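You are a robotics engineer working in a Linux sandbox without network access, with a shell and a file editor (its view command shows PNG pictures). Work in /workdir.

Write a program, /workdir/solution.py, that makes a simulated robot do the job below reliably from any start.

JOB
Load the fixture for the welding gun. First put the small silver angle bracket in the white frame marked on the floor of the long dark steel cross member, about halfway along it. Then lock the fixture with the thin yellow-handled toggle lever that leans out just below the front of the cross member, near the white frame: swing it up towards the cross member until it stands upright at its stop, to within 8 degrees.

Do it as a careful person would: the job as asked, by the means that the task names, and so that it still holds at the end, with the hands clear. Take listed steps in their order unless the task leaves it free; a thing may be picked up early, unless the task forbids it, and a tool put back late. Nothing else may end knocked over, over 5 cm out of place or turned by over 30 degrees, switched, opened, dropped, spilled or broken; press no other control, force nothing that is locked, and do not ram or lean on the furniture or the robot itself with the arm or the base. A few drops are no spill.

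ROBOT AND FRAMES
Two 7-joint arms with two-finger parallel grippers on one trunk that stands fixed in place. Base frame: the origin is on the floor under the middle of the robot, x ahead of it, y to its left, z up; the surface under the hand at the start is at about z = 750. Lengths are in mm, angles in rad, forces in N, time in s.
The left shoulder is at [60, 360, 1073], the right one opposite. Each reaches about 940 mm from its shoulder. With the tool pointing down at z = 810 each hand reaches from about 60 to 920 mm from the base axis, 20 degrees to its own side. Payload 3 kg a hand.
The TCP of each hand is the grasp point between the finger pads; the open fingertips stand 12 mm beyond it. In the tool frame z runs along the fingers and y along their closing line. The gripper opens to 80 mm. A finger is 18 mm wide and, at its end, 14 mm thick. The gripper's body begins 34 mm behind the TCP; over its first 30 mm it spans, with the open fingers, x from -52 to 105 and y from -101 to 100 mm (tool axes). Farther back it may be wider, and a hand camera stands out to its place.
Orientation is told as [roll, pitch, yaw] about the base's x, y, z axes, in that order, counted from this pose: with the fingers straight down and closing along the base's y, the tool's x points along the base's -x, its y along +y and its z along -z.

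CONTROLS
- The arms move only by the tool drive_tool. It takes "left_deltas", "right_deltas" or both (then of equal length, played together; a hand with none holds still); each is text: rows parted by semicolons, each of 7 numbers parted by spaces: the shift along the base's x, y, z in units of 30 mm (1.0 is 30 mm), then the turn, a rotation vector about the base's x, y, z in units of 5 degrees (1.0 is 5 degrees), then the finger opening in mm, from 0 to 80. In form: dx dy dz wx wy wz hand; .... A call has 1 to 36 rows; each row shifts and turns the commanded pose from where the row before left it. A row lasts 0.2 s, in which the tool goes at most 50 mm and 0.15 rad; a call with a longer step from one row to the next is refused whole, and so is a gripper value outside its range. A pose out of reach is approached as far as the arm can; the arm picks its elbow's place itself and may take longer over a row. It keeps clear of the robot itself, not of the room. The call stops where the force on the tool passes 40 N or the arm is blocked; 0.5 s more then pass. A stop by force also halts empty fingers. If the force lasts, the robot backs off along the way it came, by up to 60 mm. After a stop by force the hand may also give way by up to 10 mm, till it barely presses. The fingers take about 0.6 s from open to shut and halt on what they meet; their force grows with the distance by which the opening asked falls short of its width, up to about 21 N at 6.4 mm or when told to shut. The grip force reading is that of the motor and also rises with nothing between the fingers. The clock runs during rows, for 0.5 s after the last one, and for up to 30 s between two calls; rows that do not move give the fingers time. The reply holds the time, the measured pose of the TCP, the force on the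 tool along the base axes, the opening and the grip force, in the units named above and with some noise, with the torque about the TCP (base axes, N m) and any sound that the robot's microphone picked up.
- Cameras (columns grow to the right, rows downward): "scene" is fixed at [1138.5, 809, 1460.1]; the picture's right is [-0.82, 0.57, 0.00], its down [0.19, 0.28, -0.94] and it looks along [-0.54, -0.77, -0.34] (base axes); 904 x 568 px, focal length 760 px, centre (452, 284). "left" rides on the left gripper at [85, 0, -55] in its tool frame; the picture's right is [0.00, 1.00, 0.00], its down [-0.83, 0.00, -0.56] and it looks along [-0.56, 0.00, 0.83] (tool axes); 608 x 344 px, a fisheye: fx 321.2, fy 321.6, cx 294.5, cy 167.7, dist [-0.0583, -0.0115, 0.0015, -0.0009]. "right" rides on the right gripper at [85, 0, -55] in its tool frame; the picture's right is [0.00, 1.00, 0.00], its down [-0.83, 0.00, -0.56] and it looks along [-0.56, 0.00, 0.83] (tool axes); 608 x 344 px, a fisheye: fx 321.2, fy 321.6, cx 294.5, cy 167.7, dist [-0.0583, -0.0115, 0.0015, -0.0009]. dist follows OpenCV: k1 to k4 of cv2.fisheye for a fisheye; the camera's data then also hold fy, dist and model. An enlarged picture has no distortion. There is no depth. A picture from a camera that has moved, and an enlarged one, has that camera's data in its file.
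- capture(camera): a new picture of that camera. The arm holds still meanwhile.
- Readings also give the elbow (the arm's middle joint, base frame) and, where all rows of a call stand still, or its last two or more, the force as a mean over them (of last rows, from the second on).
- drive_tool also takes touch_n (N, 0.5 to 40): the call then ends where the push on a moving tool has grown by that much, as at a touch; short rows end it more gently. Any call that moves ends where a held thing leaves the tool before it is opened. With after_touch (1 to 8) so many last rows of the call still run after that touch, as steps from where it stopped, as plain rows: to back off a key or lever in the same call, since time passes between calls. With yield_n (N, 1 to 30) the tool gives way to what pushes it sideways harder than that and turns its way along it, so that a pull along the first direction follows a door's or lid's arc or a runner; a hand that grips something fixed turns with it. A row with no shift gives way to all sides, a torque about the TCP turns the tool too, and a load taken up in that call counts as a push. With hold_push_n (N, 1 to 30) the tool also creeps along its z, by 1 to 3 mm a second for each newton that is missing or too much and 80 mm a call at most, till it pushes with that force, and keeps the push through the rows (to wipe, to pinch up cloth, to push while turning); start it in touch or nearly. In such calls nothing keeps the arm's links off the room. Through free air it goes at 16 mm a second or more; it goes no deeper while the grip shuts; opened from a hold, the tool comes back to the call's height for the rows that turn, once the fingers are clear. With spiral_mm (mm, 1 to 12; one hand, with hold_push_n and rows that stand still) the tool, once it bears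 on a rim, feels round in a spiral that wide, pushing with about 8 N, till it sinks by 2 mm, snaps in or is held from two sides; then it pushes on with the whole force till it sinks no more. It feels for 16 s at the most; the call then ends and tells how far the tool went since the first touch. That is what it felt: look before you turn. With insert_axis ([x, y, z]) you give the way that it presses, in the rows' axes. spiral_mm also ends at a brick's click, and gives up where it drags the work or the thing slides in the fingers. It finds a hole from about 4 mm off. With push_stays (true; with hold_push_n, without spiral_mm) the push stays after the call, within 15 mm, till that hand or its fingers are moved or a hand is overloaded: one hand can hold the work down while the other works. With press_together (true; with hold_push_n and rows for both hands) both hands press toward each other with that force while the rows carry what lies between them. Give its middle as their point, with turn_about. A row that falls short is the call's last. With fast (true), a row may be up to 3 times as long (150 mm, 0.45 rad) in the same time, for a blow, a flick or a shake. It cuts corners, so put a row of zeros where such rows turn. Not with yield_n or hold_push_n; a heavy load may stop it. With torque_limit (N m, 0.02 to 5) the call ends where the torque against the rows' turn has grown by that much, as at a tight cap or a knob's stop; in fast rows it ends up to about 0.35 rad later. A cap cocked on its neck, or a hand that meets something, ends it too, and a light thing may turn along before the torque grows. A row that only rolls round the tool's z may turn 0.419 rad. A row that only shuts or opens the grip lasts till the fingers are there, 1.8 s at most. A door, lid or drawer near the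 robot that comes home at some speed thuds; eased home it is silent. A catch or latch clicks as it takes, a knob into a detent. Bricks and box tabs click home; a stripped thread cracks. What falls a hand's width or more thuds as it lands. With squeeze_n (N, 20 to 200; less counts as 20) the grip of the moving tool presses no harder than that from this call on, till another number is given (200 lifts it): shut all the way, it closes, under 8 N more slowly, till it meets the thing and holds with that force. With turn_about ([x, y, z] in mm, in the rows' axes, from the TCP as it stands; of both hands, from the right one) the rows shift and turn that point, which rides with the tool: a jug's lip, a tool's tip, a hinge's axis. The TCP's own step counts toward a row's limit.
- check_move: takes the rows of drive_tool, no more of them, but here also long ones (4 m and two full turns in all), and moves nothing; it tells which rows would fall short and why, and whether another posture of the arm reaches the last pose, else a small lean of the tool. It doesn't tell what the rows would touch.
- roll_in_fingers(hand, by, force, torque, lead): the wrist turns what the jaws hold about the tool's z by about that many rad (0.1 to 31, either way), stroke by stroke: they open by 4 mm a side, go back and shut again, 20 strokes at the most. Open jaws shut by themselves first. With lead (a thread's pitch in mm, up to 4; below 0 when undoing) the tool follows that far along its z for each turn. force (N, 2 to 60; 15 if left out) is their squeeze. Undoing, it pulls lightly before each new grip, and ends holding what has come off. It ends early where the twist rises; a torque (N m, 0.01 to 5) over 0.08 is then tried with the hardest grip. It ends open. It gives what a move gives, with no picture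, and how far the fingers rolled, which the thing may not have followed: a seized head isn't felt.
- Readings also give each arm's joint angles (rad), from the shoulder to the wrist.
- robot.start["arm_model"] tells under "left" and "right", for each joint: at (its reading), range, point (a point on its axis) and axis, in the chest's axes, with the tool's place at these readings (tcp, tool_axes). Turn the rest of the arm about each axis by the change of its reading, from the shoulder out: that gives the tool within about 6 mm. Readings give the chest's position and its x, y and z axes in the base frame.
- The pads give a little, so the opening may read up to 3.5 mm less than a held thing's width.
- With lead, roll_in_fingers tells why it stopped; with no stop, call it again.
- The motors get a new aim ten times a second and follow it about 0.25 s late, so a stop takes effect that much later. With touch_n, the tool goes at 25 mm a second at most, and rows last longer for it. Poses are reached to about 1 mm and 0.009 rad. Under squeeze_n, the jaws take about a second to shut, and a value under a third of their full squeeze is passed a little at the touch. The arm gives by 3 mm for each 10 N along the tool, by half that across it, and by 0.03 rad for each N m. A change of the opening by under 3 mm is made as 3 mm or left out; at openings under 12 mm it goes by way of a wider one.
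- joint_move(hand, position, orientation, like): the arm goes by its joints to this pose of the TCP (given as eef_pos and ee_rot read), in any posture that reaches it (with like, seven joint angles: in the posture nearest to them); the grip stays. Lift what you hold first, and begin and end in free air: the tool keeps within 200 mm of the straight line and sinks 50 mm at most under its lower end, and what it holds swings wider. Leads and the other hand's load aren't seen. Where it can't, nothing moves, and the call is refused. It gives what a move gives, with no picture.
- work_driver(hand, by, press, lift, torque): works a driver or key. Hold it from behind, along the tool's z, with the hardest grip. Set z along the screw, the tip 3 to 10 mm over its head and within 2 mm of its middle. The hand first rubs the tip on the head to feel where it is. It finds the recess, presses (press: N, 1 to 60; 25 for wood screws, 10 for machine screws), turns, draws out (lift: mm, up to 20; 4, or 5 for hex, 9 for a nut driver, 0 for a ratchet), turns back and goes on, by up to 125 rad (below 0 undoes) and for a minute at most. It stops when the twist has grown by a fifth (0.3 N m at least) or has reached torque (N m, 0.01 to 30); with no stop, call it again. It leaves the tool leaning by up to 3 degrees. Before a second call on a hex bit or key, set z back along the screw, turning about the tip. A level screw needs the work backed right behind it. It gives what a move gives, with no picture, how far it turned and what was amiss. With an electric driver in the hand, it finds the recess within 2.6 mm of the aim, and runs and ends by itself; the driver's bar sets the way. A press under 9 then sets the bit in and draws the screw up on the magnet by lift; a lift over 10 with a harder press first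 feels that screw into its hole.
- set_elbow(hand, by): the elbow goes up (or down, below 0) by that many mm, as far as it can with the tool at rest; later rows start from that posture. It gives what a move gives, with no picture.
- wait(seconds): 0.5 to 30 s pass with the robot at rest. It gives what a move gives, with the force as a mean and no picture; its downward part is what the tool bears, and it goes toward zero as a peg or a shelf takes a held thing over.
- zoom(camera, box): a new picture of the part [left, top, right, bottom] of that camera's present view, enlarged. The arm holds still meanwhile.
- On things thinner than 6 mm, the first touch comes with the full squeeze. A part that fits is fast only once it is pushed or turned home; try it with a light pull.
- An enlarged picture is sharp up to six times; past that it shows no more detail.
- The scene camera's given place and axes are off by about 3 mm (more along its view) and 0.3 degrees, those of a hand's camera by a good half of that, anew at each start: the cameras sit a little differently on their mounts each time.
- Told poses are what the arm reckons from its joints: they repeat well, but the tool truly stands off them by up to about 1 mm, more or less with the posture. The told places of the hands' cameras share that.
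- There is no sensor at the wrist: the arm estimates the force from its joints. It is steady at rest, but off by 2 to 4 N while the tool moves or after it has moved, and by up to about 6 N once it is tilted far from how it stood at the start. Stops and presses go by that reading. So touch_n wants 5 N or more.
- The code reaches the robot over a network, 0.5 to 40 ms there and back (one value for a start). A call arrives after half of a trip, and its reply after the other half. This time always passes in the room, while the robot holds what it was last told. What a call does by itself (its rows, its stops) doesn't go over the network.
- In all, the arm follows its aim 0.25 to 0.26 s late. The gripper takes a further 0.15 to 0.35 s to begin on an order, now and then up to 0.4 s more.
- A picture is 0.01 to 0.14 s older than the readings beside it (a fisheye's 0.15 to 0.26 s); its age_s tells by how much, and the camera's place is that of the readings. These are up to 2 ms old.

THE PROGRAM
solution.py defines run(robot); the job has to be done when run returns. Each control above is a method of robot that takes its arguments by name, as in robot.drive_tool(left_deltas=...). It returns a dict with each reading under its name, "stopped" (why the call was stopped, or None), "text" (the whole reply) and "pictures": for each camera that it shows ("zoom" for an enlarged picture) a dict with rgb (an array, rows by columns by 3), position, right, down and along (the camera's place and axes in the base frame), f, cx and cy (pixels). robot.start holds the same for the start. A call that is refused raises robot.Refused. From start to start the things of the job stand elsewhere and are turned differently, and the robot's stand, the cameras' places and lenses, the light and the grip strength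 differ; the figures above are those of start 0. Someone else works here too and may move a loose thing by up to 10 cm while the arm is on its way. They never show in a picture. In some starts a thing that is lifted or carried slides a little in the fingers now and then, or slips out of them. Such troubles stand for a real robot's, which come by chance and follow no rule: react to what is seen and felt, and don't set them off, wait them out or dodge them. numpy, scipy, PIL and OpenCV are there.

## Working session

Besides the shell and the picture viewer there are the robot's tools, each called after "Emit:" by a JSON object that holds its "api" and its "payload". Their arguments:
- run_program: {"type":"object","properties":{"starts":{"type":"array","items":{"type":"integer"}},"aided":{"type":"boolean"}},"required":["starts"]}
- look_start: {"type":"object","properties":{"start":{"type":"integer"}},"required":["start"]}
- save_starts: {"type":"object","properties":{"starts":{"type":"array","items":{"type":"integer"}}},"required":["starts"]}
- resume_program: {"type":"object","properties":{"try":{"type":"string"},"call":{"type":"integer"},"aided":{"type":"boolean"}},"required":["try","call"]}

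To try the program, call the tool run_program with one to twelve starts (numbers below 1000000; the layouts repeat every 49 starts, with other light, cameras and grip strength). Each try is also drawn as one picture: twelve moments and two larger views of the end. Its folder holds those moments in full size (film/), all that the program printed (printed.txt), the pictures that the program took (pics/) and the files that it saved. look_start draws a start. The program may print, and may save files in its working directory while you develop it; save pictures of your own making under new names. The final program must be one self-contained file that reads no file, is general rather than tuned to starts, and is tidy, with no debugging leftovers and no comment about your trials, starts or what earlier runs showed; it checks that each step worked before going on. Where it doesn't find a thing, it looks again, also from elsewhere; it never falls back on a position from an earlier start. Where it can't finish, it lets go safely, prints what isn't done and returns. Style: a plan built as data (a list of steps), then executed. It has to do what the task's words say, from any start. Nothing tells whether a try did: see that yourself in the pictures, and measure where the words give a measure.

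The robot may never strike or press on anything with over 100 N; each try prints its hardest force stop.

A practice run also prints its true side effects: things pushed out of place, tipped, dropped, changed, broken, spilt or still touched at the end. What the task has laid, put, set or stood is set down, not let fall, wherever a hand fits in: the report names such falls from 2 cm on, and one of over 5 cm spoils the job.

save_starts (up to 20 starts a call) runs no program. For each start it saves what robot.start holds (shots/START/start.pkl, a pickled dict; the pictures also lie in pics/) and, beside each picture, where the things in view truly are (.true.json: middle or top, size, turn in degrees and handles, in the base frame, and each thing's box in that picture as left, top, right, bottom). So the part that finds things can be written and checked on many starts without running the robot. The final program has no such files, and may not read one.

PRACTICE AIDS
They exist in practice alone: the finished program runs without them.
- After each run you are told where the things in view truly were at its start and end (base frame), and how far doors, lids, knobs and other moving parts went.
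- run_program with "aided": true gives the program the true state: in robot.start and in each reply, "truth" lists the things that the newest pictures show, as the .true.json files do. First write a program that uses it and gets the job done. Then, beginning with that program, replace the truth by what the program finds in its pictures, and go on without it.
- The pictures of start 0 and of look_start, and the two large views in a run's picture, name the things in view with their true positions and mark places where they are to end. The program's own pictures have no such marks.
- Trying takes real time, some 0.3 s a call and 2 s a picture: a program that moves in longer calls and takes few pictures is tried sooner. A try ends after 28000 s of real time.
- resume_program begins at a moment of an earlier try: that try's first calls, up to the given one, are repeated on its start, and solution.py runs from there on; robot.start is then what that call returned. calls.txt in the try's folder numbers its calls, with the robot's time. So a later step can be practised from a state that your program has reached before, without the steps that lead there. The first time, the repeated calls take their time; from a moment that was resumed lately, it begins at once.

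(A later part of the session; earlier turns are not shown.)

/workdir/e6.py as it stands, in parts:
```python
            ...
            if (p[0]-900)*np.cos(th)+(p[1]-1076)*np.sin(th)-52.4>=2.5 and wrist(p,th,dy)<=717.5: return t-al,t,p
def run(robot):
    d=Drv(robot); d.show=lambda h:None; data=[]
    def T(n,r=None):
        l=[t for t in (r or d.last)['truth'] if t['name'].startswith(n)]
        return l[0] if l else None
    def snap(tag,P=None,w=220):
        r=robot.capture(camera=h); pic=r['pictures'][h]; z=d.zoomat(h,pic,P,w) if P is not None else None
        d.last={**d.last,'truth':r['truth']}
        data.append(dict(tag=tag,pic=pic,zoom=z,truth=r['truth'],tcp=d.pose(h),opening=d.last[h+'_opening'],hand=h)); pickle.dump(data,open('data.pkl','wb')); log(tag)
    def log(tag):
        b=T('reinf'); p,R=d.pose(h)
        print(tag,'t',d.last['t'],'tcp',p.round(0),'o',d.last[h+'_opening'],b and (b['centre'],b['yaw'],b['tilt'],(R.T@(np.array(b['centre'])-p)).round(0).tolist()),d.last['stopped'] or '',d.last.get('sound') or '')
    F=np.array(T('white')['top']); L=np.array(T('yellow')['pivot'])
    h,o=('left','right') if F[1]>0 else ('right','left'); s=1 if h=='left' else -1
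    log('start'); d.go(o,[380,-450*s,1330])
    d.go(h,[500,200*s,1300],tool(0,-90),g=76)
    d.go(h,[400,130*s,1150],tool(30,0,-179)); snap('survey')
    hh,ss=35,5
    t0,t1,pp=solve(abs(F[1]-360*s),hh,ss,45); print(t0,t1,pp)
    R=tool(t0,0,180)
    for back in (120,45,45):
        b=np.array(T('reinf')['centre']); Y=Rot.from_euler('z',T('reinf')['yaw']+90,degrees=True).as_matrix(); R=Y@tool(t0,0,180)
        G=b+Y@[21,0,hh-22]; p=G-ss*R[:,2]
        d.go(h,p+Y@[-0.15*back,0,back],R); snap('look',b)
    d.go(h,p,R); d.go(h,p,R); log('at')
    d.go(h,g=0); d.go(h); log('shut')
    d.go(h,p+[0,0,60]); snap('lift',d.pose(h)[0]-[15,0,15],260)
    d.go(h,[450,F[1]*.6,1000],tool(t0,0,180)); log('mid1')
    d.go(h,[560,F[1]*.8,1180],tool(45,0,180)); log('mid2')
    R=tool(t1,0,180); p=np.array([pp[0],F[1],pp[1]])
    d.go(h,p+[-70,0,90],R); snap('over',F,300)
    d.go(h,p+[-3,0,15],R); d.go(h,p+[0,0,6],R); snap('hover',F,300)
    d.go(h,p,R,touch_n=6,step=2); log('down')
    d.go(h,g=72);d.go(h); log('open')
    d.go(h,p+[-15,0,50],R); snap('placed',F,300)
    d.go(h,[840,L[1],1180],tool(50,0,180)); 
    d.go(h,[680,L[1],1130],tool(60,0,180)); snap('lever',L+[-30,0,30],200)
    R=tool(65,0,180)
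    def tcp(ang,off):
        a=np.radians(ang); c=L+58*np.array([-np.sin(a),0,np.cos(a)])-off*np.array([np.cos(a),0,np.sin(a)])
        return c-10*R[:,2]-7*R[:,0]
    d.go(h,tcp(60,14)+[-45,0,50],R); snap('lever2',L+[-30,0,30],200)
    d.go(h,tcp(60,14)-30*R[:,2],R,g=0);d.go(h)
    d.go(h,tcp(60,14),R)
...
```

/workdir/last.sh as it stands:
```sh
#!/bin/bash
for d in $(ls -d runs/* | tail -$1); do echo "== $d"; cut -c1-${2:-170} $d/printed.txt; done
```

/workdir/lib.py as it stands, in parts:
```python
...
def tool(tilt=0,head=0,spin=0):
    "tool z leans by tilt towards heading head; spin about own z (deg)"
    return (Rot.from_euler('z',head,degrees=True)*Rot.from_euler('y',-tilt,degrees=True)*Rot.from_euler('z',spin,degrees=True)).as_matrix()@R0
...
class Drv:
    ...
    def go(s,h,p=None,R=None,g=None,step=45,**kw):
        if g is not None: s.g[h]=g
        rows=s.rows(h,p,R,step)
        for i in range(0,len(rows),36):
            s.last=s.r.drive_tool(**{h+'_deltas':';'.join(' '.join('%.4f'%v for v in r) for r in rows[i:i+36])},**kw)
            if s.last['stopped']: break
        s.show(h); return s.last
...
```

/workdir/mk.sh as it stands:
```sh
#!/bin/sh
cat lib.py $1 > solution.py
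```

Emit:
{"api": "run_program", "payload": {"starts": [2,3,17,23,8,36], "aided": true}}

```text
start 2: the program ran to its end; ended at 45 s after 51 calls; force stops 0; side effects: none; picture: runs/010_start2/film.png
truly, at the start (base frame, mm): reinforcing bracket middle [320.0, -26.0, 775.0], turned -90.0 degrees; white frame in the cross member top [970.0, 220.0, 1043.0], turned -90.0 degrees; yellow toggle lever middle [779.0, 116.0, 992.0], turned to 60.0 degrees (shut 0.0, open 60.0)
truly, at the end (base frame, mm): reinforcing bracket middle [969.0, 220.0, 1065.0], turned -89.0 degrees; white frame in the cross member top [970.0, 220.0, 1043.0], turned -90.0 degrees; yellow toggle lever middle [826.0, 116.0, 993.0], turned to -0.1 degrees (shut 0.0, open 60.0); steel cross member middle [970.0, 200.0, 1070.0], turned -90.0 degrees; worn electrode cap middle [550.0, 20.0, 761.0], turned -90.0 degrees; worn electrode cap middle [530.0, 65.0, 761.0], turned -90.0 degrees; worn electrode cap middle [530.0, -25.0, 761.0], turned -90.0 degrees; inner right clamp arm middle [1042.0, -103.0, 1120.0], turned to -0.4 degrees (shut -3.0, open 100.0); marker pen middle [468.0, -40.0, 759.0], turned -95.0 degrees
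truly, parts that move: yellow toggle lever turns from 0 (shut) to 60 (open) degrees: 60 at the start, -0.1 to 60 on the way, -0.1 at the end; clamp switch turns from 0 (shut) to 60 (open) degrees: 0 at the start, 0 to 0 on the way, 0 at the end; blue reset button slides from 0 (shut) to 4 (open) mm: -0 at the start, -0 to -0 on the way, -0 at the end; green weld button slides from 0 (shut) to 4 (open) mm: -0 at the start, -0 to -0 on the way, -0 at the end; white jaw button slides from 0 (shut) to 4 (open) mm: -0 at the start, -0 to -0 on the way, -0 at the end; inner left clamp arm turns from -3 (shut) to 100 (open) degrees: -0.4 at the start, -0.4 to -0.4 on the way, -0.4 at the end; upper electrode arm turns from -11 (shut) to 4 (open) degrees: 0 at the start, 0 to 0 on the way, 0 at the end; inner right clamp arm turns from -3 (shut) to 100 (open) degrees: -0.4 at the start, -0.4 to -0.4 on the way, -0.4 at the end
start t 0.0 tcp [ 564.  358. 1334.] o 80.0 ([320.0, -26.0, 775.0], -90.0, 0, [244.0, -384.0, 559.0])  
survey t 8.1 tcp [ 400.  130. 1150.] o 76.0 ([320.0, -26.0, 775.0], -90.0, 0, [-259.0, 153.0, 285.0])  
44.5 54.0 [ 982.04841754 1087.55596937]
look t 10.3 tcp [320. -26. 910.] o 76.0 ([320.0, -26.0, 775.0], -90.0, 0, [-94.0, -1.0, 97.0])  
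look t 11.3 tcp [330. -26. 837.] o 76.0 ([320.0, -26.0, 775.0], -90.0, 0, [-51.0, -1.0, 36.0])  
look t 12.2 tcp [331. -26. 837.] o 76.0 ([320.0, -26.0, 775.0], -90.0, 0, [-51.0, -0.0, 37.0])  
at t 14.1 tcp [338. -26. 792.] o 76.0 ([320.0, -26.0, 775.0], -90.0, 0, [-25.0, 0.0, 0.0])  
shut t 16.5 tcp [337. -26. 792.] o 49.4 ([320.0, -26.0, 775.0], -90.0, 0, [-25.0, 0.0, 0.0])  
lift t 17.5 tcp [338. -26. 851.] o 49.4 ([320.0, -26.0, 834.0], -90.0, 0, [-25.0, 0.0, -0.0])  
mid1 t 19.4 tcp [ 451.  132. 1000.] o 49.2 ([435.0, 132.0, 977.0], -90.0, 10, [-28.0, 0.0, 5.0])  
mid2 t 20.9 tcp [ 560.  176. 1181.] o 49.1 ([544.0, 175.0, 1158.0], -90.0, 10, [-27.0, 1.0, 5.0])  
over t 23.2 tcp [ 912.  221. 1177.] o 49.1 ([900.0, 221.0, 1151.0], -90.0, 20, [-28.0, -0.0, 5.0])  
hover t 25.4 tcp [ 982.  221. 1094.] o 49.1 ([970.0, 221.0, 1070.0], -90.0, 17, [-27.0, -0.0, 5.0])  
down t 26.9 tcp [ 982.  220. 1087.] o 49.1 ([967.0, 220.0, 1067.0], -89.0, 6, [-25.0, -0.0, -0.0])  
open t 28.8 tcp [ 983.  220. 1087.] o 72.1 ([969.0, 220.0, 1065.0], -89.0, 0, [-26.0, -0.0, 2.0])  
placed t 29.7 tcp [ 967.  220. 1136.] o 72.1 ([969.0, 220.0, 1065.0], -89.0, 0, [-56.0, 0.0, 44.0])  
lever t 34.0 tcp [ 679.  115. 1129.] o 72.1 ([969.0, 220.0, 1065.0], -89.0, 0, [89.0, -106.0, 283.0])  
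lever2 t 35.4 tcp [ 690.  117. 1017.] o 72.1 ([969.0, 220.0, 1065.0], -89.0, 0, [162.0, -103.0, 232.0])  
locked t 45.0 tcp [ 715.  117. 1058.] o 75.7 ([969.0, 220.0, 1065.0], -89.0, 0, [114.0, -105.0, 226.0])  
-0.1

start 3: the program ran to its end; ended at 46 s after 51 calls; force stops 0; side effects: none; picture: runs/010_start3/film.png
truly, at the start (base frame, mm): reinforcing bracket middle [320.0, 13.0, 775.0], turned -90.0 degrees; white frame in the cross member top [970.0, 270.0, 1043.0], turned -90.0 degrees; yellow toggle lever middle [779.0, 166.0, 992.0], turned to 60.0 degrees (shut 0.0, open 60.0)
truly, at the end (base frame, mm): reinforcing bracket middle [969.0, 270.0, 1065.0], turned -90.0 degrees; white frame in the cross member top [970.0, 270.0, 1043.0], turned -90.0 degrees; yellow toggle lever middle [826.0, 166.0, 993.0], turned to -0.1 degrees (shut 0.0, open 60.0); steel cross member middle [970.0, 250.0, 1070.0], turned -90.0 degrees; worn electrode cap middle [550.0, 70.0, 761.0], turned -90.0 degrees; worn electrode cap middle [530.0, 115.0, 761.0], turned -90.0 degrees; worn electrode cap middle [530.0, 25.0, 761.0], turned -90.0 degrees; inner right clamp arm middle [1042.0, -52.0, 1120.0], turned to -0.4 degrees (shut -3.0, open 100.0); marker pen middle [468.0, 10.0, 759.0], turned -95.0 degrees
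truly, parts that move: yellow toggle lever turns from 0 (shut) to 60 (open) degrees: 60 at the start, -0.1 to 60 on the way, -0.1 at the end; clamp switch turns from 0 (shut) to 60 (open) degrees: 0 at the start, 0 to 0 on the way, 0 at the end; blue reset button slides from 0 (shut) to 4 (open) mm: -0 at the start, -0 to -0 on the way, -0 at the end; inner left clamp arm turns from -3 (shut) to 100 (open) degrees: -0.4 at the start, -0.4 to -0.4 on the way, -0.4 at the end; upper electrode arm turns from -11 (shut) to 4 (open) degrees: 0 at the start, 0 to 0 on the way, 0 at the end; inner right clamp arm turns from -3 (shut) to 100 (open) degrees: -0.4 at the start, -0.4 to -0.4 on the way, -0.4 at the end; outer left clamp arm turns from -3 (shut) to 100 (open) degrees: -0.4 at the start, -0.4 to -0.4 on the way, -0.4 at the end; outer right clamp arm turns from -3 (shut) to 100 (open) degrees: -0.4 at the start, -0.4 to -0.4 on the way, -0.4 at the end
start t 0.0 tcp [ 433.  337. 1401.] o 80.0 ([320.0, 13.0, 775.0], -90.0, 0, [114.0, -324.0, 626.0])  
survey t 8.2 tcp [ 400.  130. 1150.] o 76.0 ([320.0, 13.0, 775.0], -90.0, 0, [-261.0, 113.0, 283.0])  
44.5 50.5 [ 984.10889378 1085.48338136]
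look t 10.2 tcp [319.  12. 912.] o 76.0 ([320.0, 13.0, 775.0], -90.0, 0, [-96.0, -1.0, 98.0])  
look t 11.2 tcp [330.  13. 836.] o 76.0 ([320.0, 13.0, 775.0], -90.0, 0, [-50.0, 0.0, 36.0])  
look t 12.1 tcp [331.  14. 837.] o 76.0 ([320.0, 13.0, 775.0], -90.0, 0, [-51.0, 1.0, 37.0])  
at t 13.8 tcp [338.  13. 792.] o 76.0 ([320.0, 13.0, 775.0], -90.0, 0, [-24.0, -0.0, -0.0])  
shut t 16.4 tcp [338.  13. 792.] o 49.4 ([320.0, 13.0, 775.0], -90.0, 0, [-25.0, 0.0, -0.0])  
lift t 17.3 tcp [338.  13. 851.] o 49.4 ([321.0, 13.0, 832.0], -90.0, 4, [-25.0, 0.0, 2.0])  
mid1 t 19.1 tcp [ 450.  162. 1000.] o 49.4 ([432.0, 162.0, 982.0], -90.0, 4, [-26.0, -0.0, 1.0])  
mid2 t 20.7 tcp [ 561.  216. 1180.] o 49.4 ([544.0, 216.0, 1160.0], -90.0, 4, [-26.0, -0.0, 2.0])  
over t 23.7 tcp [ 914.  269. 1177.] o 49.4 ([899.0, 269.0, 1155.0], -89.0, 10, [-26.0, 0.0, 2.0])  
hover t 27.0 tcp [ 985.  271. 1089.] o 49.4 ([970.0, 271.0, 1068.0], -89.0, 8, [-25.0, 0.0, 2.0])  
down t 28.0 tcp [ 984.  270. 1087.] o 49.4 ([969.0, 270.0, 1067.0], -90.0, 6, [-25.0, -0.0, 1.0])  
open t 29.9 tcp [ 984.  270. 1086.] o 72.4 ([969.0, 270.0, 1065.0], -90.0, 0, [-26.0, 0.0, 1.0])  
placed t 31.0 tcp [ 969.  270. 1137.] o 72.4 ([969.0, 270.0, 1065.0], -90.0, 0, [-55.0, -0.0, 46.0])  
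lever t 34.1 tcp [ 680.  167. 1131.] o 72.4 ([969.0, 270.0, 1065.0], -90.0, 0, [88.0, -103.0, 283.0])  
lever2 t 35.4 tcp [ 689.  166. 1017.] o 72.4 ([969.0, 270.0, 1065.0], -90.0, 0, [162.0, -105.0, 233.0])  
locked t 45.9 tcp [ 714.  165. 1058.] o 76.4 ([969.0, 270.0, 1065.0], -90.0, 0, [113.0, -106.0, 227.0])  
-0.1

start 17: the program ran to its end; ended at 44 s after 51 calls; force stops 0; side effects: none; picture: runs/010_start17/film.png
truly, at the start (base frame, mm): reinforcing bracket middle [320.0, 292.0, 775.0], turned -90.0 degrees; white frame in the cross member top [970.0, 320.0, 1043.0], turned -90.0 degrees; yellow toggle lever middle [779.0, 216.0, 992.0], turned to 60.0 degrees (shut 0.0, open 60.0)
truly, at the end (base frame, mm): reinforcing bracket middle [320.0, 292.0, 775.0], turned -90.0 degrees; white frame in the cross member top [970.0, 320.0, 1043.0], turned -90.0 degrees; yellow toggle lever middle [826.0, 216.0, 993.0], turned to -0.1 degrees (shut 0.0, open 60.0); steel cross member middle [970.0, 300.0, 1070.0], turned -90.0 degrees; worn electrode cap middle [550.0, 120.0, 761.0], turned -90.0 degrees; worn electrode cap middle [530.0, 165.0, 761.0], turned -90.0 degrees; worn electrode cap middle [530.0, 75.0, 761.0], turned -90.0 degrees; inner right clamp arm middle [1042.0, -2.0, 1120.0], turned to -0.4 degrees (shut -3.0, open 100.0); marker pen middle [468.0, 60.0, 759.0], turned -95.0 degrees
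truly, parts that move: yellow toggle lever turns from 0 (shut) to 60 (open) degrees: 60 at the start, -0.1 to 60 on the way, -0.1 at the end; inner left clamp arm turns from -3 (shut) to 100 (open) degrees: -0.4 at the start, -0.4 to -0.4 on the way, -0.4 at the end; upper electrode arm turns from -11 (shut) to 4 (open) degrees: 0 at the start, 0 to 0 on the way, 0 at the end; inner right clamp arm turns from -3 (shut) to 100 (open) degrees: -0.4 at the start, -0.4 to -0.4 on the way, -0.4 at the end; outer left clamp arm turns from -3 (shut) to 100 (open) degrees: -0.4 at the start, -0.4 to -0.4 on the way, -0.4 at the end; outer right clamp arm turns from -3 (shut) to 100 (open) degrees: -0.4 at the start, -0.4 to -0.4 on the way, -0.4 at the end
start t 0.0 tcp [ 483.  374. 1403.] o 79.9 ([320.0, 292.0, 775.0], -90.0, 0, [163.0, -82.0, 628.0])  
survey t 8.5 tcp [ 399.  130. 1150.] o 75.9 ([320.0, 292.0, 775.0], -90.0, 0, [-252.0, -164.0, 287.0])  
45.0 49.0 [ 985.23070809 1084.19456528]
look t 10.7 tcp [ 360.  209. 1034.] o 75.9 ([320.0, 292.0, 775.0], -90.0, 0, [-189.0, -84.0, 181.0])  
look t 11.6 tcp [ 360.  209. 1034.] o 75.9 ([320.0, 292.0, 775.0], -90.0, 0, [-189.0, -84.0, 182.0])  
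look t 12.4 tcp [ 360.  209. 1034.] o 75.9 ([320.0, 292.0, 775.0], -90.0, 0, [-189.0, -84.0, 181.0])  
at t 14.1 tcp [ 360.  209. 1034.] o 75.9 ([320.0, 292.0, 775.0], -90.0, 0, [-189.0, -84.0, 181.0])  
shut t 16.2 tcp [ 360.  209. 1034.] o 0.0 ([320.0, 292.0, 775.0], -90.0, 0, [-189.0, -84.0, 181.0])  
lift t 16.9 tcp [ 360.  209. 1034.] o 0.0 ([320.0, 292.0, 775.0], -90.0, 0, [-189.0, -84.0, 181.0])  
mid1 t 18.3 tcp [450. 192. 999.] o 0.0 ([320.0, 292.0, 775.0], -90.0, 0, [-250.0, -100.0, 68.0])  
mid2 t 19.8 tcp [ 560.  256. 1181.] o 0.0 ([320.0, 292.0, 775.0], -90.0, 0, [-457.0, -36.0, 118.0])  
over t 22.4 tcp [ 915.  320. 1173.] o 0.0 ([320.0, 292.0, 775.0], -90.0, 0, [-691.0, 27.0, -188.0])  
hover t 25.3 tcp [ 984.  321. 1090.] o 0.0 ([320.0, 292.0, 775.0], -90.0, 0, [-673.0, 28.0, -295.0])  
down t 26.7 tcp [ 984.  320. 1084.] o 0.0 ([320.0, 292.0, 775.0], -90.0, 0, [-669.0, 27.0, -299.0])  
open t 29.1 tcp [ 985.  320. 1084.] o 71.9 ([320.0, 292.0, 775.0], -90.0, 0, [-670.0, 28.0, -299.0])  
placed t 30.1 tcp [ 973.  319. 1134.] o 71.9 ([320.0, 292.0, 775.0], -90.0, 0, [-699.0, 27.0, -257.0])  
lever t 33.1 tcp [ 680.  217. 1130.] o 71.9 ([320.0, 292.0, 775.0], -90.0, 0, [-487.0, -76.0, -135.0])  
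lever2 t 34.4 tcp [ 689.  215. 1017.] o 71.9 ([320.0, 292.0, 775.0], -90.0, 0, [-377.0, -77.0, -230.0])  
locked t 44.3 tcp [ 714.  216. 1057.] o 76.6 ([320.0, 292.0, 775.0], -90.0, 0, [-423.0, -76.0, -236.0])  
-0.1

start 23: the program ran to its end; ended at 43 s after 51 calls; force stops 0; side effects: none; picture: runs/010_start23/film.png
truly, at the start (base frame, mm): reinforcing bracket middle [320.0, -53.0, 775.0], turned -90.0 degrees; white frame in the cross member top [970.0, 170.0, 1043.0], turned -90.0 degrees; yellow toggle lever middle [779.0, 66.0, 992.0], turned to 60.0 degrees (shut 0.0, open 60.0)
truly, at the end (base frame, mm): reinforcing bracket middle [968.0, 170.0, 1065.0], turned -90.0 degrees; white frame in the cross member top [970.0, 170.0, 1043.0], turned -90.0 degrees; yellow toggle lever middle [826.0, 66.0, 993.0], turned to -0.1 degrees (shut 0.0, open 60.0); steel cross member middle [970.0, 150.0, 1070.0], turned -90.0 degrees; worn electrode cap middle [550.0, -30.0, 761.0], turned -90.0 degrees; worn electrode cap middle [530.0, 15.0, 761.0], turned -90.0 degrees; worn electrode cap middle [530.0, -75.0, 761.0], turned -90.0 degrees; inner right clamp arm middle [1042.0, -152.0, 1120.0], turned to -0.4 degrees (shut -3.0, open 100.0); marker pen middle [468.0, -90.0, 759.0], turned -95.0 degrees
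truly, parts that move: yellow toggle lever turns from 0 (shut) to 60 (open) degrees: 60 at the start, -0.1 to 60 on the way, -0.1 at the end; clamp switch turns from 0 (shut) to 60 (open) degrees: 0 at the start, 0 to 0 on the way, 0 at the end; blue reset button slides from 0 (shut) to 4 (open) mm: -0 at the start, -0 to -0 on the way, -0 at the end; weld switch turns from 0 (shut) to 60 (open) degrees: 0 at the start, 0 to 0 on the way, 0 at the end; green weld button slides from 0 (shut) to 4 (open) mm: -0 at the start, -0 to -0 on the way, -0 at the end; white jaw button slides from 0 (shut) to 4 (open) mm: -0 at the start, -0 to -0 on the way, -0 at the end; inner left clamp arm turns from -3 (shut) to 100 (open) degrees: -0.4 at the start, -0.4 to -0.4 on the way, -0.4 at the end; upper electrode arm turns from -11 (shut) to 4 (open) degrees: 0 at the start, 0 to 0 on the way, 0 at the end
start t 0.0 tcp [ 488.  273. 1394.] o 80.0 ([320.0, -53.0, 775.0], -90.0, 0, [168.0, -326.0, 619.0])  
survey t 7.9 tcp [ 400.  129. 1150.] o 76.0 ([320.0, -53.0, 775.0], -90.0, 0, [-262.0, 178.0, 284.0])  
37.0 57.5 [ 975.57807236 1093.52894206]
look t 9.9 tcp [320. -52. 912.] o 76.0 ([320.0, -53.0, 775.0], -90.0, 0, [-81.0, -0.0, 110.0])  
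look t 10.9 tcp [332. -53. 837.] o 76.0 ([319.0, -109.0, 775.0], -95.0, 0, [-48.0, 57.0, 42.0])  
look t 11.9 tcp [ 330. -111.  836.] o 76.0 ([319.0, -109.0, 775.0], -95.0, 0, [-45.0, -1.0, 42.0])  
at t 13.5 tcp [ 338. -111.  792.] o 76.0 ([319.0, -109.0, 775.0], -95.0, 0, [-25.0, -1.0, 2.0])  
shut t 15.9 tcp [ 338. -110.  792.] o 49.6 ([319.0, -108.0, 775.0], -95.0, 0, [-25.0, -1.0, 2.0])  
lift t 16.9 tcp [ 337. -111.  852.] o 49.6 ([318.0, -109.0, 835.0], -95.0, 0, [-25.0, -0.0, 2.0])  
mid1 t 18.9 tcp [ 449.  103. 1001.] o 49.6 ([430.0, 103.0, 984.0], -90.0, 0, [-25.0, -0.0, 2.0])  
mid2 t 20.4 tcp [ 561.  136. 1180.] o 49.6 ([545.0, 136.0, 1161.0], -90.0, 8, [-25.0, -0.0, 3.0])  
over t 22.7 tcp [ 906.  170. 1182.] o 49.6 ([894.0, 171.0, 1160.0], -90.0, 20, [-25.0, -1.0, 2.0])  
hover t 24.9 tcp [ 975.  170. 1099.] o 49.6 ([964.0, 170.0, 1077.0], -90.0, 20, [-25.0, -0.0, 2.0])  
down t 26.1 tcp [ 976.  170. 1093.] o 49.6 ([964.0, 170.0, 1071.0], -90.0, 19, [-25.0, -0.0, 2.0])  
open t 28.0 tcp [ 976.  170. 1093.] o 71.6 ([968.0, 170.0, 1065.0], -90.0, 0, [-28.0, -0.0, 9.0])  
placed t 28.9 tcp [ 960.  170. 1144.] o 71.6 ([968.0, 170.0, 1065.0], -90.0, 0, [-62.0, 0.0, 49.0])  
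lever t 32.0 tcp [ 681.   66. 1131.] o 71.6 ([968.0, 170.0, 1065.0], -90.0, 0, [87.0, -103.0, 282.0])  
lever2 t 33.4 tcp [ 689.   65. 1016.] o 71.6 ([968.0, 170.0, 1065.0], -90.0, 0, [161.0, -106.0, 232.0])  
locked t 43.1 tcp [ 714.   66. 1058.] o 75.6 ([968.0, 170.0, 1065.0], -90.0, 0, [112.0, -105.0, 228.0])  
-0.1

start 8: the program ran to its end; ended at 43 s after 51 calls; force stops 0; side effects: none; picture: runs/010_start8/film.png
truly, at the start (base frame, mm): reinforcing bracket middle [234.0, 100.0, 775.0], turned -90.0 degrees; white frame in the cross member top [970.0, 220.0, 1043.0], turned -90.0 degrees; yellow toggle lever middle [779.0, 116.0, 992.0], turned to 60.0 degrees (shut 0.0, open 60.0)
truly, at the end (base frame, mm): reinforcing bracket middle [971.0, 220.0, 1065.0], turned -90.0 degrees; white frame in the cross member top [970.0, 220.0, 1043.0], turned -90.0 degrees; yellow toggle lever middle [826.0, 116.0, 993.0], turned to -0.1 degrees (shut 0.0, open 60.0); steel cross member middle [970.0, 200.0, 1070.0], turned -90.0 degrees; worn electrode cap middle [550.0, 20.0, 761.0], turned -90.0 degrees; worn electrode cap middle [530.0, 65.0, 761.0], turned -90.0 degrees; worn electrode cap middle [530.0, -25.0, 761.0], turned -90.0 degrees; inner right clamp arm middle [1042.0, -102.0, 1120.0], turned to -0.4 degrees (shut -3.0, open 100.0); marker pen middle [468.0, -40.0, 759.0], turned -95.0 degrees
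truly, parts that move: yellow toggle lever turns from 0 (shut) to 60 (open) degrees: 60 at the start, -0.1 to 60 on the way, -0.1 at the end; white jaw button slides from 0 (shut) to 4 (open) mm: -0 at the start, -0 to -0 on the way, -0 at the end; inner left clamp arm turns from -3 (shut) to 100 (open) degrees: -0.4 at the start, -0.4 to -0.4 on the way, -0.4 at the end; upper electrode arm turns from -11 (shut) to 4 (open) degrees: 0 at the start, 0 to 0 on the way, 0 at the end; inner right clamp arm turns from -3 (shut) to 100 (open) degrees: -0.4 at the start, -0.4 to -0.4 on the way, -0.4 at the end; outer left clamp arm turns from -3 (shut) to 100 (open) degrees: -0.4 at the start, -0.4 to -0.4 on the way, -0.4 at the end; outer right clamp arm turns from -3 (shut) to 100 (open) degrees: -0.4 at the start, -0.4 to -0.4 on the way, -0.4 at the end
start t 0.0 tcp [ 439.  282. 1384.] o 80.0 ([234.0, 100.0, 775.0], -90.0, 0, [205.0, -184.0, 609.0])  
survey t 8.2 tcp [ 401.  129. 1151.] o 76.0 ([234.0, 100.0, 775.0], -90.0, 0, [-333.0, 24.0, 242.0])  
44.5 54.0 [ 982.04841754 1087.55596937]
look t 10.5 tcp [234. 100. 911.] o 76.0 ([234.0, 100.0, 775.0], -90.0, 0, [-95.0, -1.0, 98.0])  
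look t 11.6 tcp [244. 100. 836.] o 76.0 ([234.0, 100.0, 775.0], -90.0, 0, [-50.0, -0.0, 36.0])  
look t 12.4 tcp [244. 100. 836.] o 76.0 ([234.0, 100.0, 775.0], -90.0, 0, [-51.0, 0.0, 36.0])  
at t 14.1 tcp [252. 100. 792.] o 76.0 ([234.0, 100.0, 775.0], -90.0, 0, [-24.0, -0.0, -0.0])  
shut t 16.6 tcp [252. 100. 792.] o 49.5 ([234.0, 100.0, 775.0], -90.0, 0, [-24.0, -0.0, -1.0])  
lift t 17.6 tcp [252. 101. 852.] o 49.5 ([234.0, 101.0, 835.0], -90.0, 0, [-25.0, -0.0, -0.0])  
mid1 t 19.5 tcp [ 450.  132. 1001.] o 49.5 ([432.0, 132.0, 984.0], -90.0, 0, [-25.0, -0.0, -0.0])  
mid2 t 21.0 tcp [ 559.  175. 1180.] o 49.5 ([542.0, 176.0, 1163.0], -90.0, 0, [-24.0, -0.0, -0.0])  
over t 23.4 tcp [ 913.  221. 1177.] o 49.5 ([899.0, 222.0, 1156.0], -90.0, 12, [-25.0, -1.0, 1.0])  
hover t 25.7 tcp [ 982.  220. 1094.] o 49.5 ([968.0, 221.0, 1074.0], -90.0, 12, [-24.0, -1.0, 0.0])  
down t 27.0 tcp [ 982.  219. 1089.] o 49.5 ([968.0, 220.0, 1069.0], -90.0, 12, [-24.0, -1.0, 1.0])  
open t 28.9 tcp [ 982.  219. 1088.] o 72.5 ([971.0, 220.0, 1065.0], -90.0, 0, [-25.0, -1.0, 5.0])  
placed t 29.8 tcp [ 967.  219. 1137.] o 72.5 ([971.0, 220.0, 1065.0], -90.0, 0, [-56.0, -1.0, 46.0])  
lever t 32.6 tcp [ 680.  117. 1129.] o 72.5 ([971.0, 220.0, 1065.0], -90.0, 0, [91.0, -102.0, 284.0])  
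lever2 t 33.8 tcp [ 689.  115. 1017.] o 72.5 ([971.0, 220.0, 1065.0], -90.0, 0, [161.0, -105.0, 237.0])  
locked t 42.9 tcp [ 715.  117. 1057.] o 75.8 ([971.0, 220.0, 1065.0], -90.0, 0, [116.0, -104.0, 228.0])  
-0.1

start 36: the program ran to its end; ended at 43 s after 51 calls; force stops 0; side effects: none; picture: runs/010_start36/film.png
truly, at the start (base frame, mm): reinforcing bracket middle [320.0, 269.0, 775.0], turned -90.0 degrees; white frame in the cross member top [970.0, 420.0, 1043.0], turned -90.0 degrees; yellow toggle lever middle [779.0, 316.0, 992.0], turned to 60.0 degrees (shut 0.0, open 60.0)
truly, at the end (base frame, mm): reinforcing bracket middle [320.0, 269.0, 775.0], turned -90.0 degrees; white frame in the cross member top [970.0, 420.0, 1043.0], turned -90.0 degrees; yellow toggle lever middle [826.0, 316.0, 993.0], turned to -0.1 degrees (shut 0.0, open 60.0); steel cross member middle [970.0, 400.0, 1070.0], turned -90.0 degrees; worn electrode cap middle [550.0, 220.0, 761.0], turned -90.0 degrees; worn electrode cap middle [530.0, 265.0, 761.0], turned -90.0 degrees; worn electrode cap middle [530.0, 175.0, 761.0], turned -90.0 degrees; inner right clamp arm middle [1042.0, 98.0, 1120.0], turned to -0.4 degrees (shut -3.0, open 100.0); marker pen middle [468.0, 160.0, 759.0], turned -95.0 degrees
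truly, parts that move: yellow toggle lever turns from 0 (shut) to 60 (open) degrees: 60 at the start, -0.1 to 60 on the way, -0.1 at the end; inner left clamp arm turns from -3 (shut) to 100 (open) degrees: -0.4 at the start, -0.4 to -0.4 on the way, -0.4 at the end; upper electrode arm turns from -11 (shut) to 4 (open) degrees: 0 at the start, 0 to 0 on the way, 0 at the end; inner right clamp arm turns from -3 (shut) to 100 (open) degrees: -0.4 at the start, -0.4 to -0.4 on the way, -0.4 at the end; outer left clamp arm turns from -3 (shut) to 100 (open) degrees: -0.4 at the start, -0.4 to -0.4 on the way, -0.4 at the end; outer right clamp arm turns from -3 (shut) to 100 (open) degrees: -0.4 at the start, -0.4 to -0.4 on the way, -0.4 at the end
start t 0.0 tcp [ 404.  360. 1365.] o 79.9 ([320.0, 269.0, 775.0], -90.0, 0, [84.0, -92.0, 590.0])  
survey t 8.7 tcp [ 400.  130. 1151.] o 76.0 ([320.0, 269.0, 775.0], -90.0, 0, [-256.0, -144.0, 284.0])  
45.0 49.5 [ 984.94528945 1084.51308804]
look t 10.6 tcp [ 358.  201. 1028.] o 76.0 ([320.0, 269.0, 775.0], -90.0, 0, [-184.0, -71.0, 177.0])  
look t 11.4 tcp [ 358.  201. 1028.] o 76.0 ([320.0, 269.0, 775.0], -90.0, 0, [-184.0, -71.0, 177.0])  
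look t 12.3 tcp [ 358.  201. 1028.] o 76.0 ([320.0, 269.0, 775.0], -90.0, 0, [-184.0, -71.0, 177.0])  
at t 13.9 tcp [ 358.  201. 1028.] o 76.0 ([320.0, 269.0, 775.0], -90.0, 0, [-184.0, -71.0, 177.0])  
shut t 16.4 tcp [ 358.  201. 1028.] o 0.0 ([320.0, 269.0, 775.0], -90.0, 0, [-184.0, -71.0, 177.0])  
lift t 17.1 tcp [ 358.  201. 1027.] o 0.0 ([320.0, 269.0, 775.0], -90.0, 0, [-184.0, -70.0, 176.0])  
mid1 t 18.0 tcp [ 358.  201. 1027.] o 0.0 ([320.0, 269.0, 775.0], -90.0, 0, [-184.0, -70.0, 176.0])  
mid2 t 19.9 tcp [ 560.  336. 1180.] o 0.0 ([320.0, 269.0, 775.0], -90.0, 0, [-455.0, 70.0, 119.0])  
over t 22.3 tcp [ 915.  420. 1175.] o 0.0 ([320.0, 269.0, 775.0], -90.0, 0, [-692.0, 147.0, -189.0])  
hover t 24.9 tcp [ 985.  420. 1090.] o 0.0 ([320.0, 269.0, 775.0], -90.0, 0, [-670.0, 151.0, -304.0])  
down t 26.3 tcp [ 985.  419. 1085.] o 0.0 ([320.0, 269.0, 775.0], -90.0, 0, [-668.0, 152.0, -301.0])  
open t 28.6 tcp [ 985.  419. 1085.] o 72.2 ([320.0, 269.0, 775.0], -90.0, 0, [-668.0, 151.0, -301.0])  
placed t 29.6 tcp [ 971.  419. 1134.] o 72.2 ([320.0, 269.0, 775.0], -90.0, 0, [-696.0, 147.0, -263.0])  
lever t 32.4 tcp [ 680.  314. 1131.] o 72.2 ([320.0, 269.0, 775.0], -90.0, 0, [-487.0, 47.0, -137.0])  
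lever2 t 33.8 tcp [ 690.  317. 1016.] o 72.2 ([320.0, 269.0, 775.0], -90.0, 0, [-376.0, 49.0, -232.0])  
locked t 43.3 tcp [ 715.  317. 1057.] o 76.2 ([320.0, 269.0, 775.0], -90.0, 0, [-422.0, 45.0, -241.0])  
-0.1
```

```bash
cd /workdir; ./last.sh 6 130 | grep -v -E '^(lever|survey|locked)'
```

```text
== runs/010_start17
start t 0.0 tcp [ 483.  374. 1403.] o 79.9 ([320.0, 292.0, 775.0], -90.0, 0, [163.0, -82.0, 628.0])  
45.0 49.0 [ 985.23070809 1084.19456528]
look t 10.7 tcp [ 360.  209. 1034.] o 75.9 ([320.0, 292.0, 775.0], -90.0, 0, [-189.0, -84.0, 181.0])  
look t 11.6 tcp [ 360.  209. 1034.] o 75.9 ([320.0, 292.0, 775.0], -90.0, 0, [-189.0, -84.0, 182.0])  
look t 12.4 tcp [ 360.  209. 1034.] o 75.9 ([320.0, 292.0, 775.0], -90.0, 0, [-189.0, -84.0, 181.0])  
at t 14.1 tcp [ 360.  209. 1034.] o 75.9 ([320.0, 292.0, 775.0], -90.0, 0, [-189.0, -84.0, 181.0])  
shut t 16.2 tcp [ 360.  209. 1034.] o 0.0 ([320.0, 292.0, 775.0], -90.0, 0, [-189.0, -84.0, 181.0])  
lift t 16.9 tcp [ 360.  209. 1034.] o 0.0 ([320.0, 292.0, 775.0], -90.0, 0, [-189.0, -84.0, 181.0])  
mid1 t 18.3 tcp [450. 192. 999.] o 0.0 ([320.0, 292.0, 775.0], -90.0, 0, [-250.0, -100.0, 68.0])  
mid2 t 19.8 tcp [ 560.  256. 1181.] o 0.0 ([320.0, 292.0, 775.0], -90.0, 0, [-457.0, -36.0, 118.0])  
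over t 22.4 tcp [ 915.  320. 1173.] o 0.0 ([320.0, 292.0, 775.0], -90.0, 0, [-691.0, 27.0, -188.0])  
hover t 25.3 tcp [ 984.  321. 1090.] o 0.0 ([320.0, 292.0, 775.0], -90.0, 0, [-673.0, 28.0, -295.0])  
down t 26.7 tcp [ 984.  320. 1084.] o 0.0 ([320.0, 292.0, 775.0], -90.0, 0, [-669.0, 27.0, -299.0])  
open t 29.1 tcp [ 985.  320. 1084.] o 71.9 ([320.0, 292.0, 775.0], -90.0, 0, [-670.0, 28.0, -299.0])  
placed t 30.1 tcp [ 973.  319. 1134.] o 71.9 ([320.0, 292.0, 775.0], -90.0, 0, [-699.0, 27.0, -257.0])  
-0.1
== runs/010_start2
start t 0.0 tcp [ 564.  358. 1334.] o 80.0 ([320.0, -26.0, 775.0], -90.0, 0, [244.0, -384.0, 559.0])  
44.5 54.0 [ 982.04841754 1087.55596937]
look t 10.3 tcp [320. -26. 910.] o 76.0 ([320.0, -26.0, 775.0], -90.0, 0, [-94.0, -1.0, 97.0])  
look t 11.3 tcp [330. -26. 837.] o 76.0 ([320.0, -26.0, 775.0], -90.0, 0, [-51.0, -1.0, 36.0])  
look t 12.2 tcp [331. -26. 837.] o 76.0 ([320.0, -26.0, 775.0], -90.0, 0, [-51.0, -0.0, 37.0])  
at t 14.1 tcp [338. -26. 792.] o 76.0 ([320.0, -26.0, 775.0], -90.0, 0, [-25.0, 0.0, 0.0])  
shut t 16.5 tcp [337. -26. 792.] o 49.4 ([320.0, -26.0, 775.0], -90.0, 0, [-25.0, 0.0, 0.0])  
lift t 17.5 tcp [338. -26. 851.] o 49.4 ([320.0, -26.0, 834.0], -90.0, 0, [-25.0, 0.0, -0.0])  
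mid1 t 19.4 tcp [ 451.  132. 1000.] o 49.2 ([435.0, 132.0, 977.0], -90.0, 10, [-28.0, 0.0, 5.0])  
mid2 t 20.9 tcp [ 560.  176. 1181.] o 49.1 ([544.0, 175.0, 1158.0], -90.0, 10, [-27.0, 1.0, 5.0])  
over t 23.2 tcp [ 912.  221. 1177.] o 49.1 ([900.0, 221.0, 1151.0], -90.0, 20, [-28.0, -0.0, 5.0])  
hover t 25.4 tcp [ 982.  221. 1094.] o 49.1 ([970.0, 221.0, 1070.0], -90.0, 17, [-27.0, -0.0, 5.0])  
down t 26.9 tcp [ 982.  220. 1087.] o 49.1 ([967.0, 220.0, 1067.0], -89.0, 6, [-25.0, -0.0, -0.0])  
open t 28.8 tcp [ 983.  220. 1087.] o 72.1 ([969.0, 220.0, 1065.0], -89.0, 0, [-26.0, -0.0, 2.0])  
placed t 29.7 tcp [ 967.  220. 1136.] o 72.1 ([969.0, 220.0, 1065.0], -89.0, 0, [-56.0, 0.0, 44.0])  
-0.1
== runs/010_start23
start t 0.0 tcp [ 488.  273. 1394.] o 80.0 ([320.0, -53.0, 775.0], -90.0, 0, [168.0, -326.0, 619.0])  
37.0 57.5 [ 975.57807236 1093.52894206]
look t 9.9 tcp [320. -52. 912.] o 76.0 ([320.0, -53.0, 775.0], -90.0, 0, [-81.0, -0.0, 110.0])  
look t 10.9 tcp [332. -53. 837.] o 76.0 ([319.0, -109.0, 775.0], -95.0, 0, [-48.0, 57.0, 42.0])  
look t 11.9 tcp [ 330. -111.  836.] o 76.0 ([319.0, -109.0, 775.0], -95.0, 0, [-45.0, -1.0, 42.0])  
at t 13.5 tcp [ 338. -111.  792.] o 76.0 ([319.0, -109.0, 775.0], -95.0, 0, [-25.0, -1.0, 2.0])  
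shut t 15.9 tcp [ 338. -110.  792.] o 49.6 ([319.0, -108.0, 775.0], -95.0, 0, [-25.0, -1.0, 2.0])  
lift t 16.9 tcp [ 337. -111.  852.] o 49.6 ([318.0, -109.0, 835.0], -95.0, 0, [-25.0, -0.0, 2.0])  
mid1 t 18.9 tcp [ 449.  103. 1001.] o 49.6 ([430.0, 103.0, 984.0], -90.0, 0, [-25.0, -0.0, 2.0])  
mid2 t 20.4 tcp [ 561.  136. 1180.] o 49.6 ([545.0, 136.0, 1161.0], -90.0, 8, [-25.0, -0.0, 3.0])  
over t 22.7 tcp [ 906.  170. 1182.] o 49.6 ([894.0, 171.0, 1160.0], -90.0, 20, [-25.0, -1.0, 2.0])  
hover t 24.9 tcp [ 975.  170. 1099.] o 49.6 ([964.0, 170.0, 1077.0], -90.0, 20, [-25.0, -0.0, 2.0])  
down t 26.1 tcp [ 976.  170. 1093.] o 49.6 ([964.0, 170.0, 1071.0], -90.0, 19, [-25.0, -0.0, 2.0])  
open t 28.0 tcp [ 976.  170. 1093.] o 71.6 ([968.0, 170.0, 1065.0], -90.0, 0, [-28.0, -0.0, 9.0])  
placed t 28.9 tcp [ 960.  170. 1144.] o 71.6 ([968.0, 170.0, 1065.0], -90.0, 0, [-62.0, 0.0, 49.0])  
-0.1
== runs/010_start3
start t 0.0 tcp [ 433.  337. 1401.] o 80.0 ([320.0, 13.0, 775.0], -90.0, 0, [114.0, -324.0, 626.0])  
44.5 50.5 [ 984.10889378 1085.48338136]
look t 10.2 tcp [319.  12. 912.] o 76.0 ([320.0, 13.0, 775.0], -90.0, 0, [-96.0, -1.0, 98.0])  
look t 11.2 tcp [330.  13. 836.] o 76.0 ([320.0, 13.0, 775.0], -90.0, 0, [-50.0, 0.0, 36.0])  
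look t 12.1 tcp [331.  14. 837.] o 76.0 ([320.0, 13.0, 775.0], -90.0, 0, [-51.0, 1.0, 37.0])  
at t 13.8 tcp [338.  13. 792.] o 76.0 ([320.0, 13.0, 775.0], -90.0, 0, [-24.0, -0.0, -0.0])  
shut t 16.4 tcp [338.  13. 792.] o 49.4 ([320.0, 13.0, 775.0], -90.0, 0, [-25.0, 0.0, -0.0])  
lift t 17.3 tcp [338.  13. 851.] o 49.4 ([321.0, 13.0, 832.0], -90.0, 4, [-25.0, 0.0, 2.0])  
mid1 t 19.1 tcp [ 450.  162. 1000.] o 49.4 ([432.0, 162.0, 982.0], -90.0, 4, [-26.0, -0.0, 1.0])  
mid2 t 20.7 tcp [ 561.  216. 1180.] o 49.4 ([544.0, 216.0, 1160.0], -90.0, 4, [-26.0, -0.0, 2.0])  
over t 23.7 tcp [ 914.  269. 1177.] o 49.4 ([899.0, 269.0, 1155.0], -89.0, 10, [-26.0, 0.0, 2.0])  
hover t 27.0 tcp [ 985.  271. 1089.] o 49.4 ([970.0, 271.0, 1068.0], -89.0, 8, [-25.0, 0.0, 2.0])  
down t 28.0 tcp [ 984.  270. 1087.] o 49.4 ([969.0, 270.0, 1067.0], -90.0, 6, [-25.0, -0.0, 1.0])  
open t 29.9 tcp [ 984.  270. 1086.] o 72.4 ([969.0, 270.0, 1065.0], -90.0, 0, [-26.0, 0.0, 1.0])  
placed t 31.0 tcp [ 969.  270. 1137.] o 72.4 ([969.0, 270.0, 1065.0], -90.0, 0, [-55.0, -0.0, 46.0])  
-0.1
== runs/010_start36
start t 0.0 tcp [ 404.  360. 1365.] o 79.9 ([320.0, 269.0, 775.0], -90.0, 0, [84.0, -92.0, 590.0])  
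45.0 49.5 [ 984.94528945 1084.51308804]
look t 10.6 tcp [ 358.  201. 1028.] o 76.0 ([320.0, 269.0, 775.0], -90.0, 0, [-184.0, -71.0, 177.0])  
look t 11.4 tcp [ 358.  201. 1028.] o 76.0 ([320.0, 269.0, 775.0], -90.0, 0, [-184.0, -71.0, 177.0])  
look t 12.3 tcp [ 358.  201. 1028.] o 76.0 ([320.0, 269.0, 775.0], -90.0, 0, [-184.0, -71.0, 177.0])  
at t 13.9 tcp [ 358.  201. 1028.] o 76.0 ([320.0, 269.0, 775.0], -90.0, 0, [-184.0, -71.0, 177.0])  
shut t 16.4 tcp [ 358.  201. 1028.] o 0.0 ([320.0, 269.0, 775.0], -90.0, 0, [-184.0, -71.0, 177.0])  
lift t 17.1 tcp [ 358.  201. 1027.] o 0.0 ([320.0, 269.0, 775.0], -90.0, 0, [-184.0, -70.0, 176.0])  
mid1 t 18.0 tcp [ 358.  201. 1027.] o 0.0 ([320.0, 269.0, 775.0], -90.0, 0, [-184.0, -70.0, 176.0])  
mid2 t 19.9 tcp [ 560.  336. 1180.] o 0.0 ([320.0, 269.0, 775.0], -90.0, 0, [-455.0, 70.0, 119.0])  
over t 22.3 tcp [ 915.  420. 1175.] o 0.0 ([320.0, 269.0, 775.0], -90.0, 0, [-692.0, 147.0, -189.0])  
hover t 24.9 tcp [ 985.  420. 1090.] o 0.0 ([320.0, 269.0, 775.0], -90.0, 0, [-670.0, 151.0, -304.0])  
down t 26.3 tcp [ 985.  419. 1085.] o 0.0 ([320.0, 269.0, 775.0], -90.0, 0, [-668.0, 152.0, -301.0])  
open t 28.6 tcp [ 985.  419. 1085.] o 72.2 ([320.0, 269.0, 775.0], -90.0, 0, [-668.0, 151.0, -301.0])  
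placed t 29.6 tcp [ 971.  419. 1134.] o 72.2 ([320.0, 269.0, 775.0], -90.0, 0, [-696.0, 147.0, -263.0])  
-0.1
== runs/010_start8
start t 0.0 tcp [ 439.  282. 1384.] o 80.0 ([234.0, 100.0, 775.0], -90.0, 0, [205.0, -184.0, 609.0])  
44.5 54.0 [ 982.04841754 1087.55596937]
look t 10.5 tcp [234. 100. 911.] o 76.0 ([234.0, 100.0, 775.0], -90.0, 0, [-95.0, -1.0, 98.0])  
look t 11.6 tcp [244. 100. 836.] o 76.0 ([234.0, 100.0, 775.0], -90.0, 0, [-50.0, -0.0, 36.0])  
look t 12.4 tcp [244. 100. 836.] o 76.0 ([234.0, 100.0, 775.0], -90.0, 0, [-51.0, 0.0, 36.0])  
at t 14.1 tcp [252. 100. 792.] o 76.0 ([234.0, 100.0, 775.0], -90.0, 0, [-24.0, -0.0, -0.0])  
shut t 16.6 tcp [252. 100. 792.] o 49.5 ([234.0, 100.0, 775.0], -90.0, 0, [-24.0, -0.0, -1.0])  
lift t 17.6 tcp [252. 101. 852.] o 49.5 ([234.0, 101.0, 835.0], -90.0, 0, [-25.0, -0.0, -0.0])  
mid1 t 19.5 tcp [ 450.  132. 1001.] o 49.5 ([432.0, 132.0, 984.0], -90.0, 0, [-25.0, -0.0, -0.0])  
mid2 t 21.0 tcp [ 559.  175. 1180.] o 49.5 ([542.0, 176.0, 1163.0], -90.0, 0, [-24.0, -0.0, -0.0])  
over t 23.4 tcp [ 913.  221. 1177.] o 49.5 ([899.0, 222.0, 1156.0], -90.0, 12, [-25.0, -1.0, 1.0])  
hover t 25.7 tcp [ 982.  220. 1094.] o 49.5 ([968.0, 221.0, 1074.0], -90.0, 12, [-24.0, -1.0, 0.0])  
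down t 27.0 tcp [ 982.  219. 1089.] o 49.5 ([968.0, 220.0, 1069.0], -90.0, 12, [-24.0, -1.0, 1.0])  
open t 28.9 tcp [ 982.  219. 1088.] o 72.5 ([971.0, 220.0, 1065.0], -90.0, 0, [-25.0, -1.0, 5.0])  
placed t 29.8 tcp [ 967.  219. 1137.] o 72.5 ([971.0, 220.0, 1065.0], -90.0, 0, [-56.0, -1.0, 46.0])  
-0.1
```

```bash
cd /workdir; python3 - <<'E'
s=open('e6.py').read()
s=s.replace("def run(robot):","def run(robot):\n    LOG=open('log.txt','w')\n    def print(*a): LOG.write(' '.join(str(x) for x in a)+'\\n'); LOG.flush()")
s=s.replace("    for back in (120,45,45):","    d.go(h,[500,130*s,950],R); log('stage')\n    for back in (110,45,45):")
s=s.replace("    d.go(h,[450,F[1]*.6,1000],tool(t0,0,180)); log('mid1')","    d.go(h,[500,130*s,950],tool(t0,0,180)); log('mid1'); log(str(d.last[h+'_joint angles']))")
s=s.replace("d.go(h,p,R); d.go(h,p,R); log('at')","d.go(h,p,R); d.go(h,p,R); log('at');log(str(d.last[h+'_joint angles'])+str(d.last[h+'_elbow']))")
s=s.replace("    d.go(h,[840,L[1],1180],tool(50,0,180)); ","    if T('reinf') is None or T('reinf')['centre'][2]<1050:\n        d.go(h,[600,130*s,1200],tool(30,0,180)); d.go(h,[400,130*s,1150],tool(30,0,180)); snap('lost'); return\n    return")
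open('e6.py','w').write(s)
E
./mk.sh e6.py; cat > last.sh <<'E'
#!/bin/bash
for d in $(ls -d runs/$1_*); do echo "== $d"; cut -c1-${2:-170} $d/log.txt; done
E
```

```text
(no output)
```

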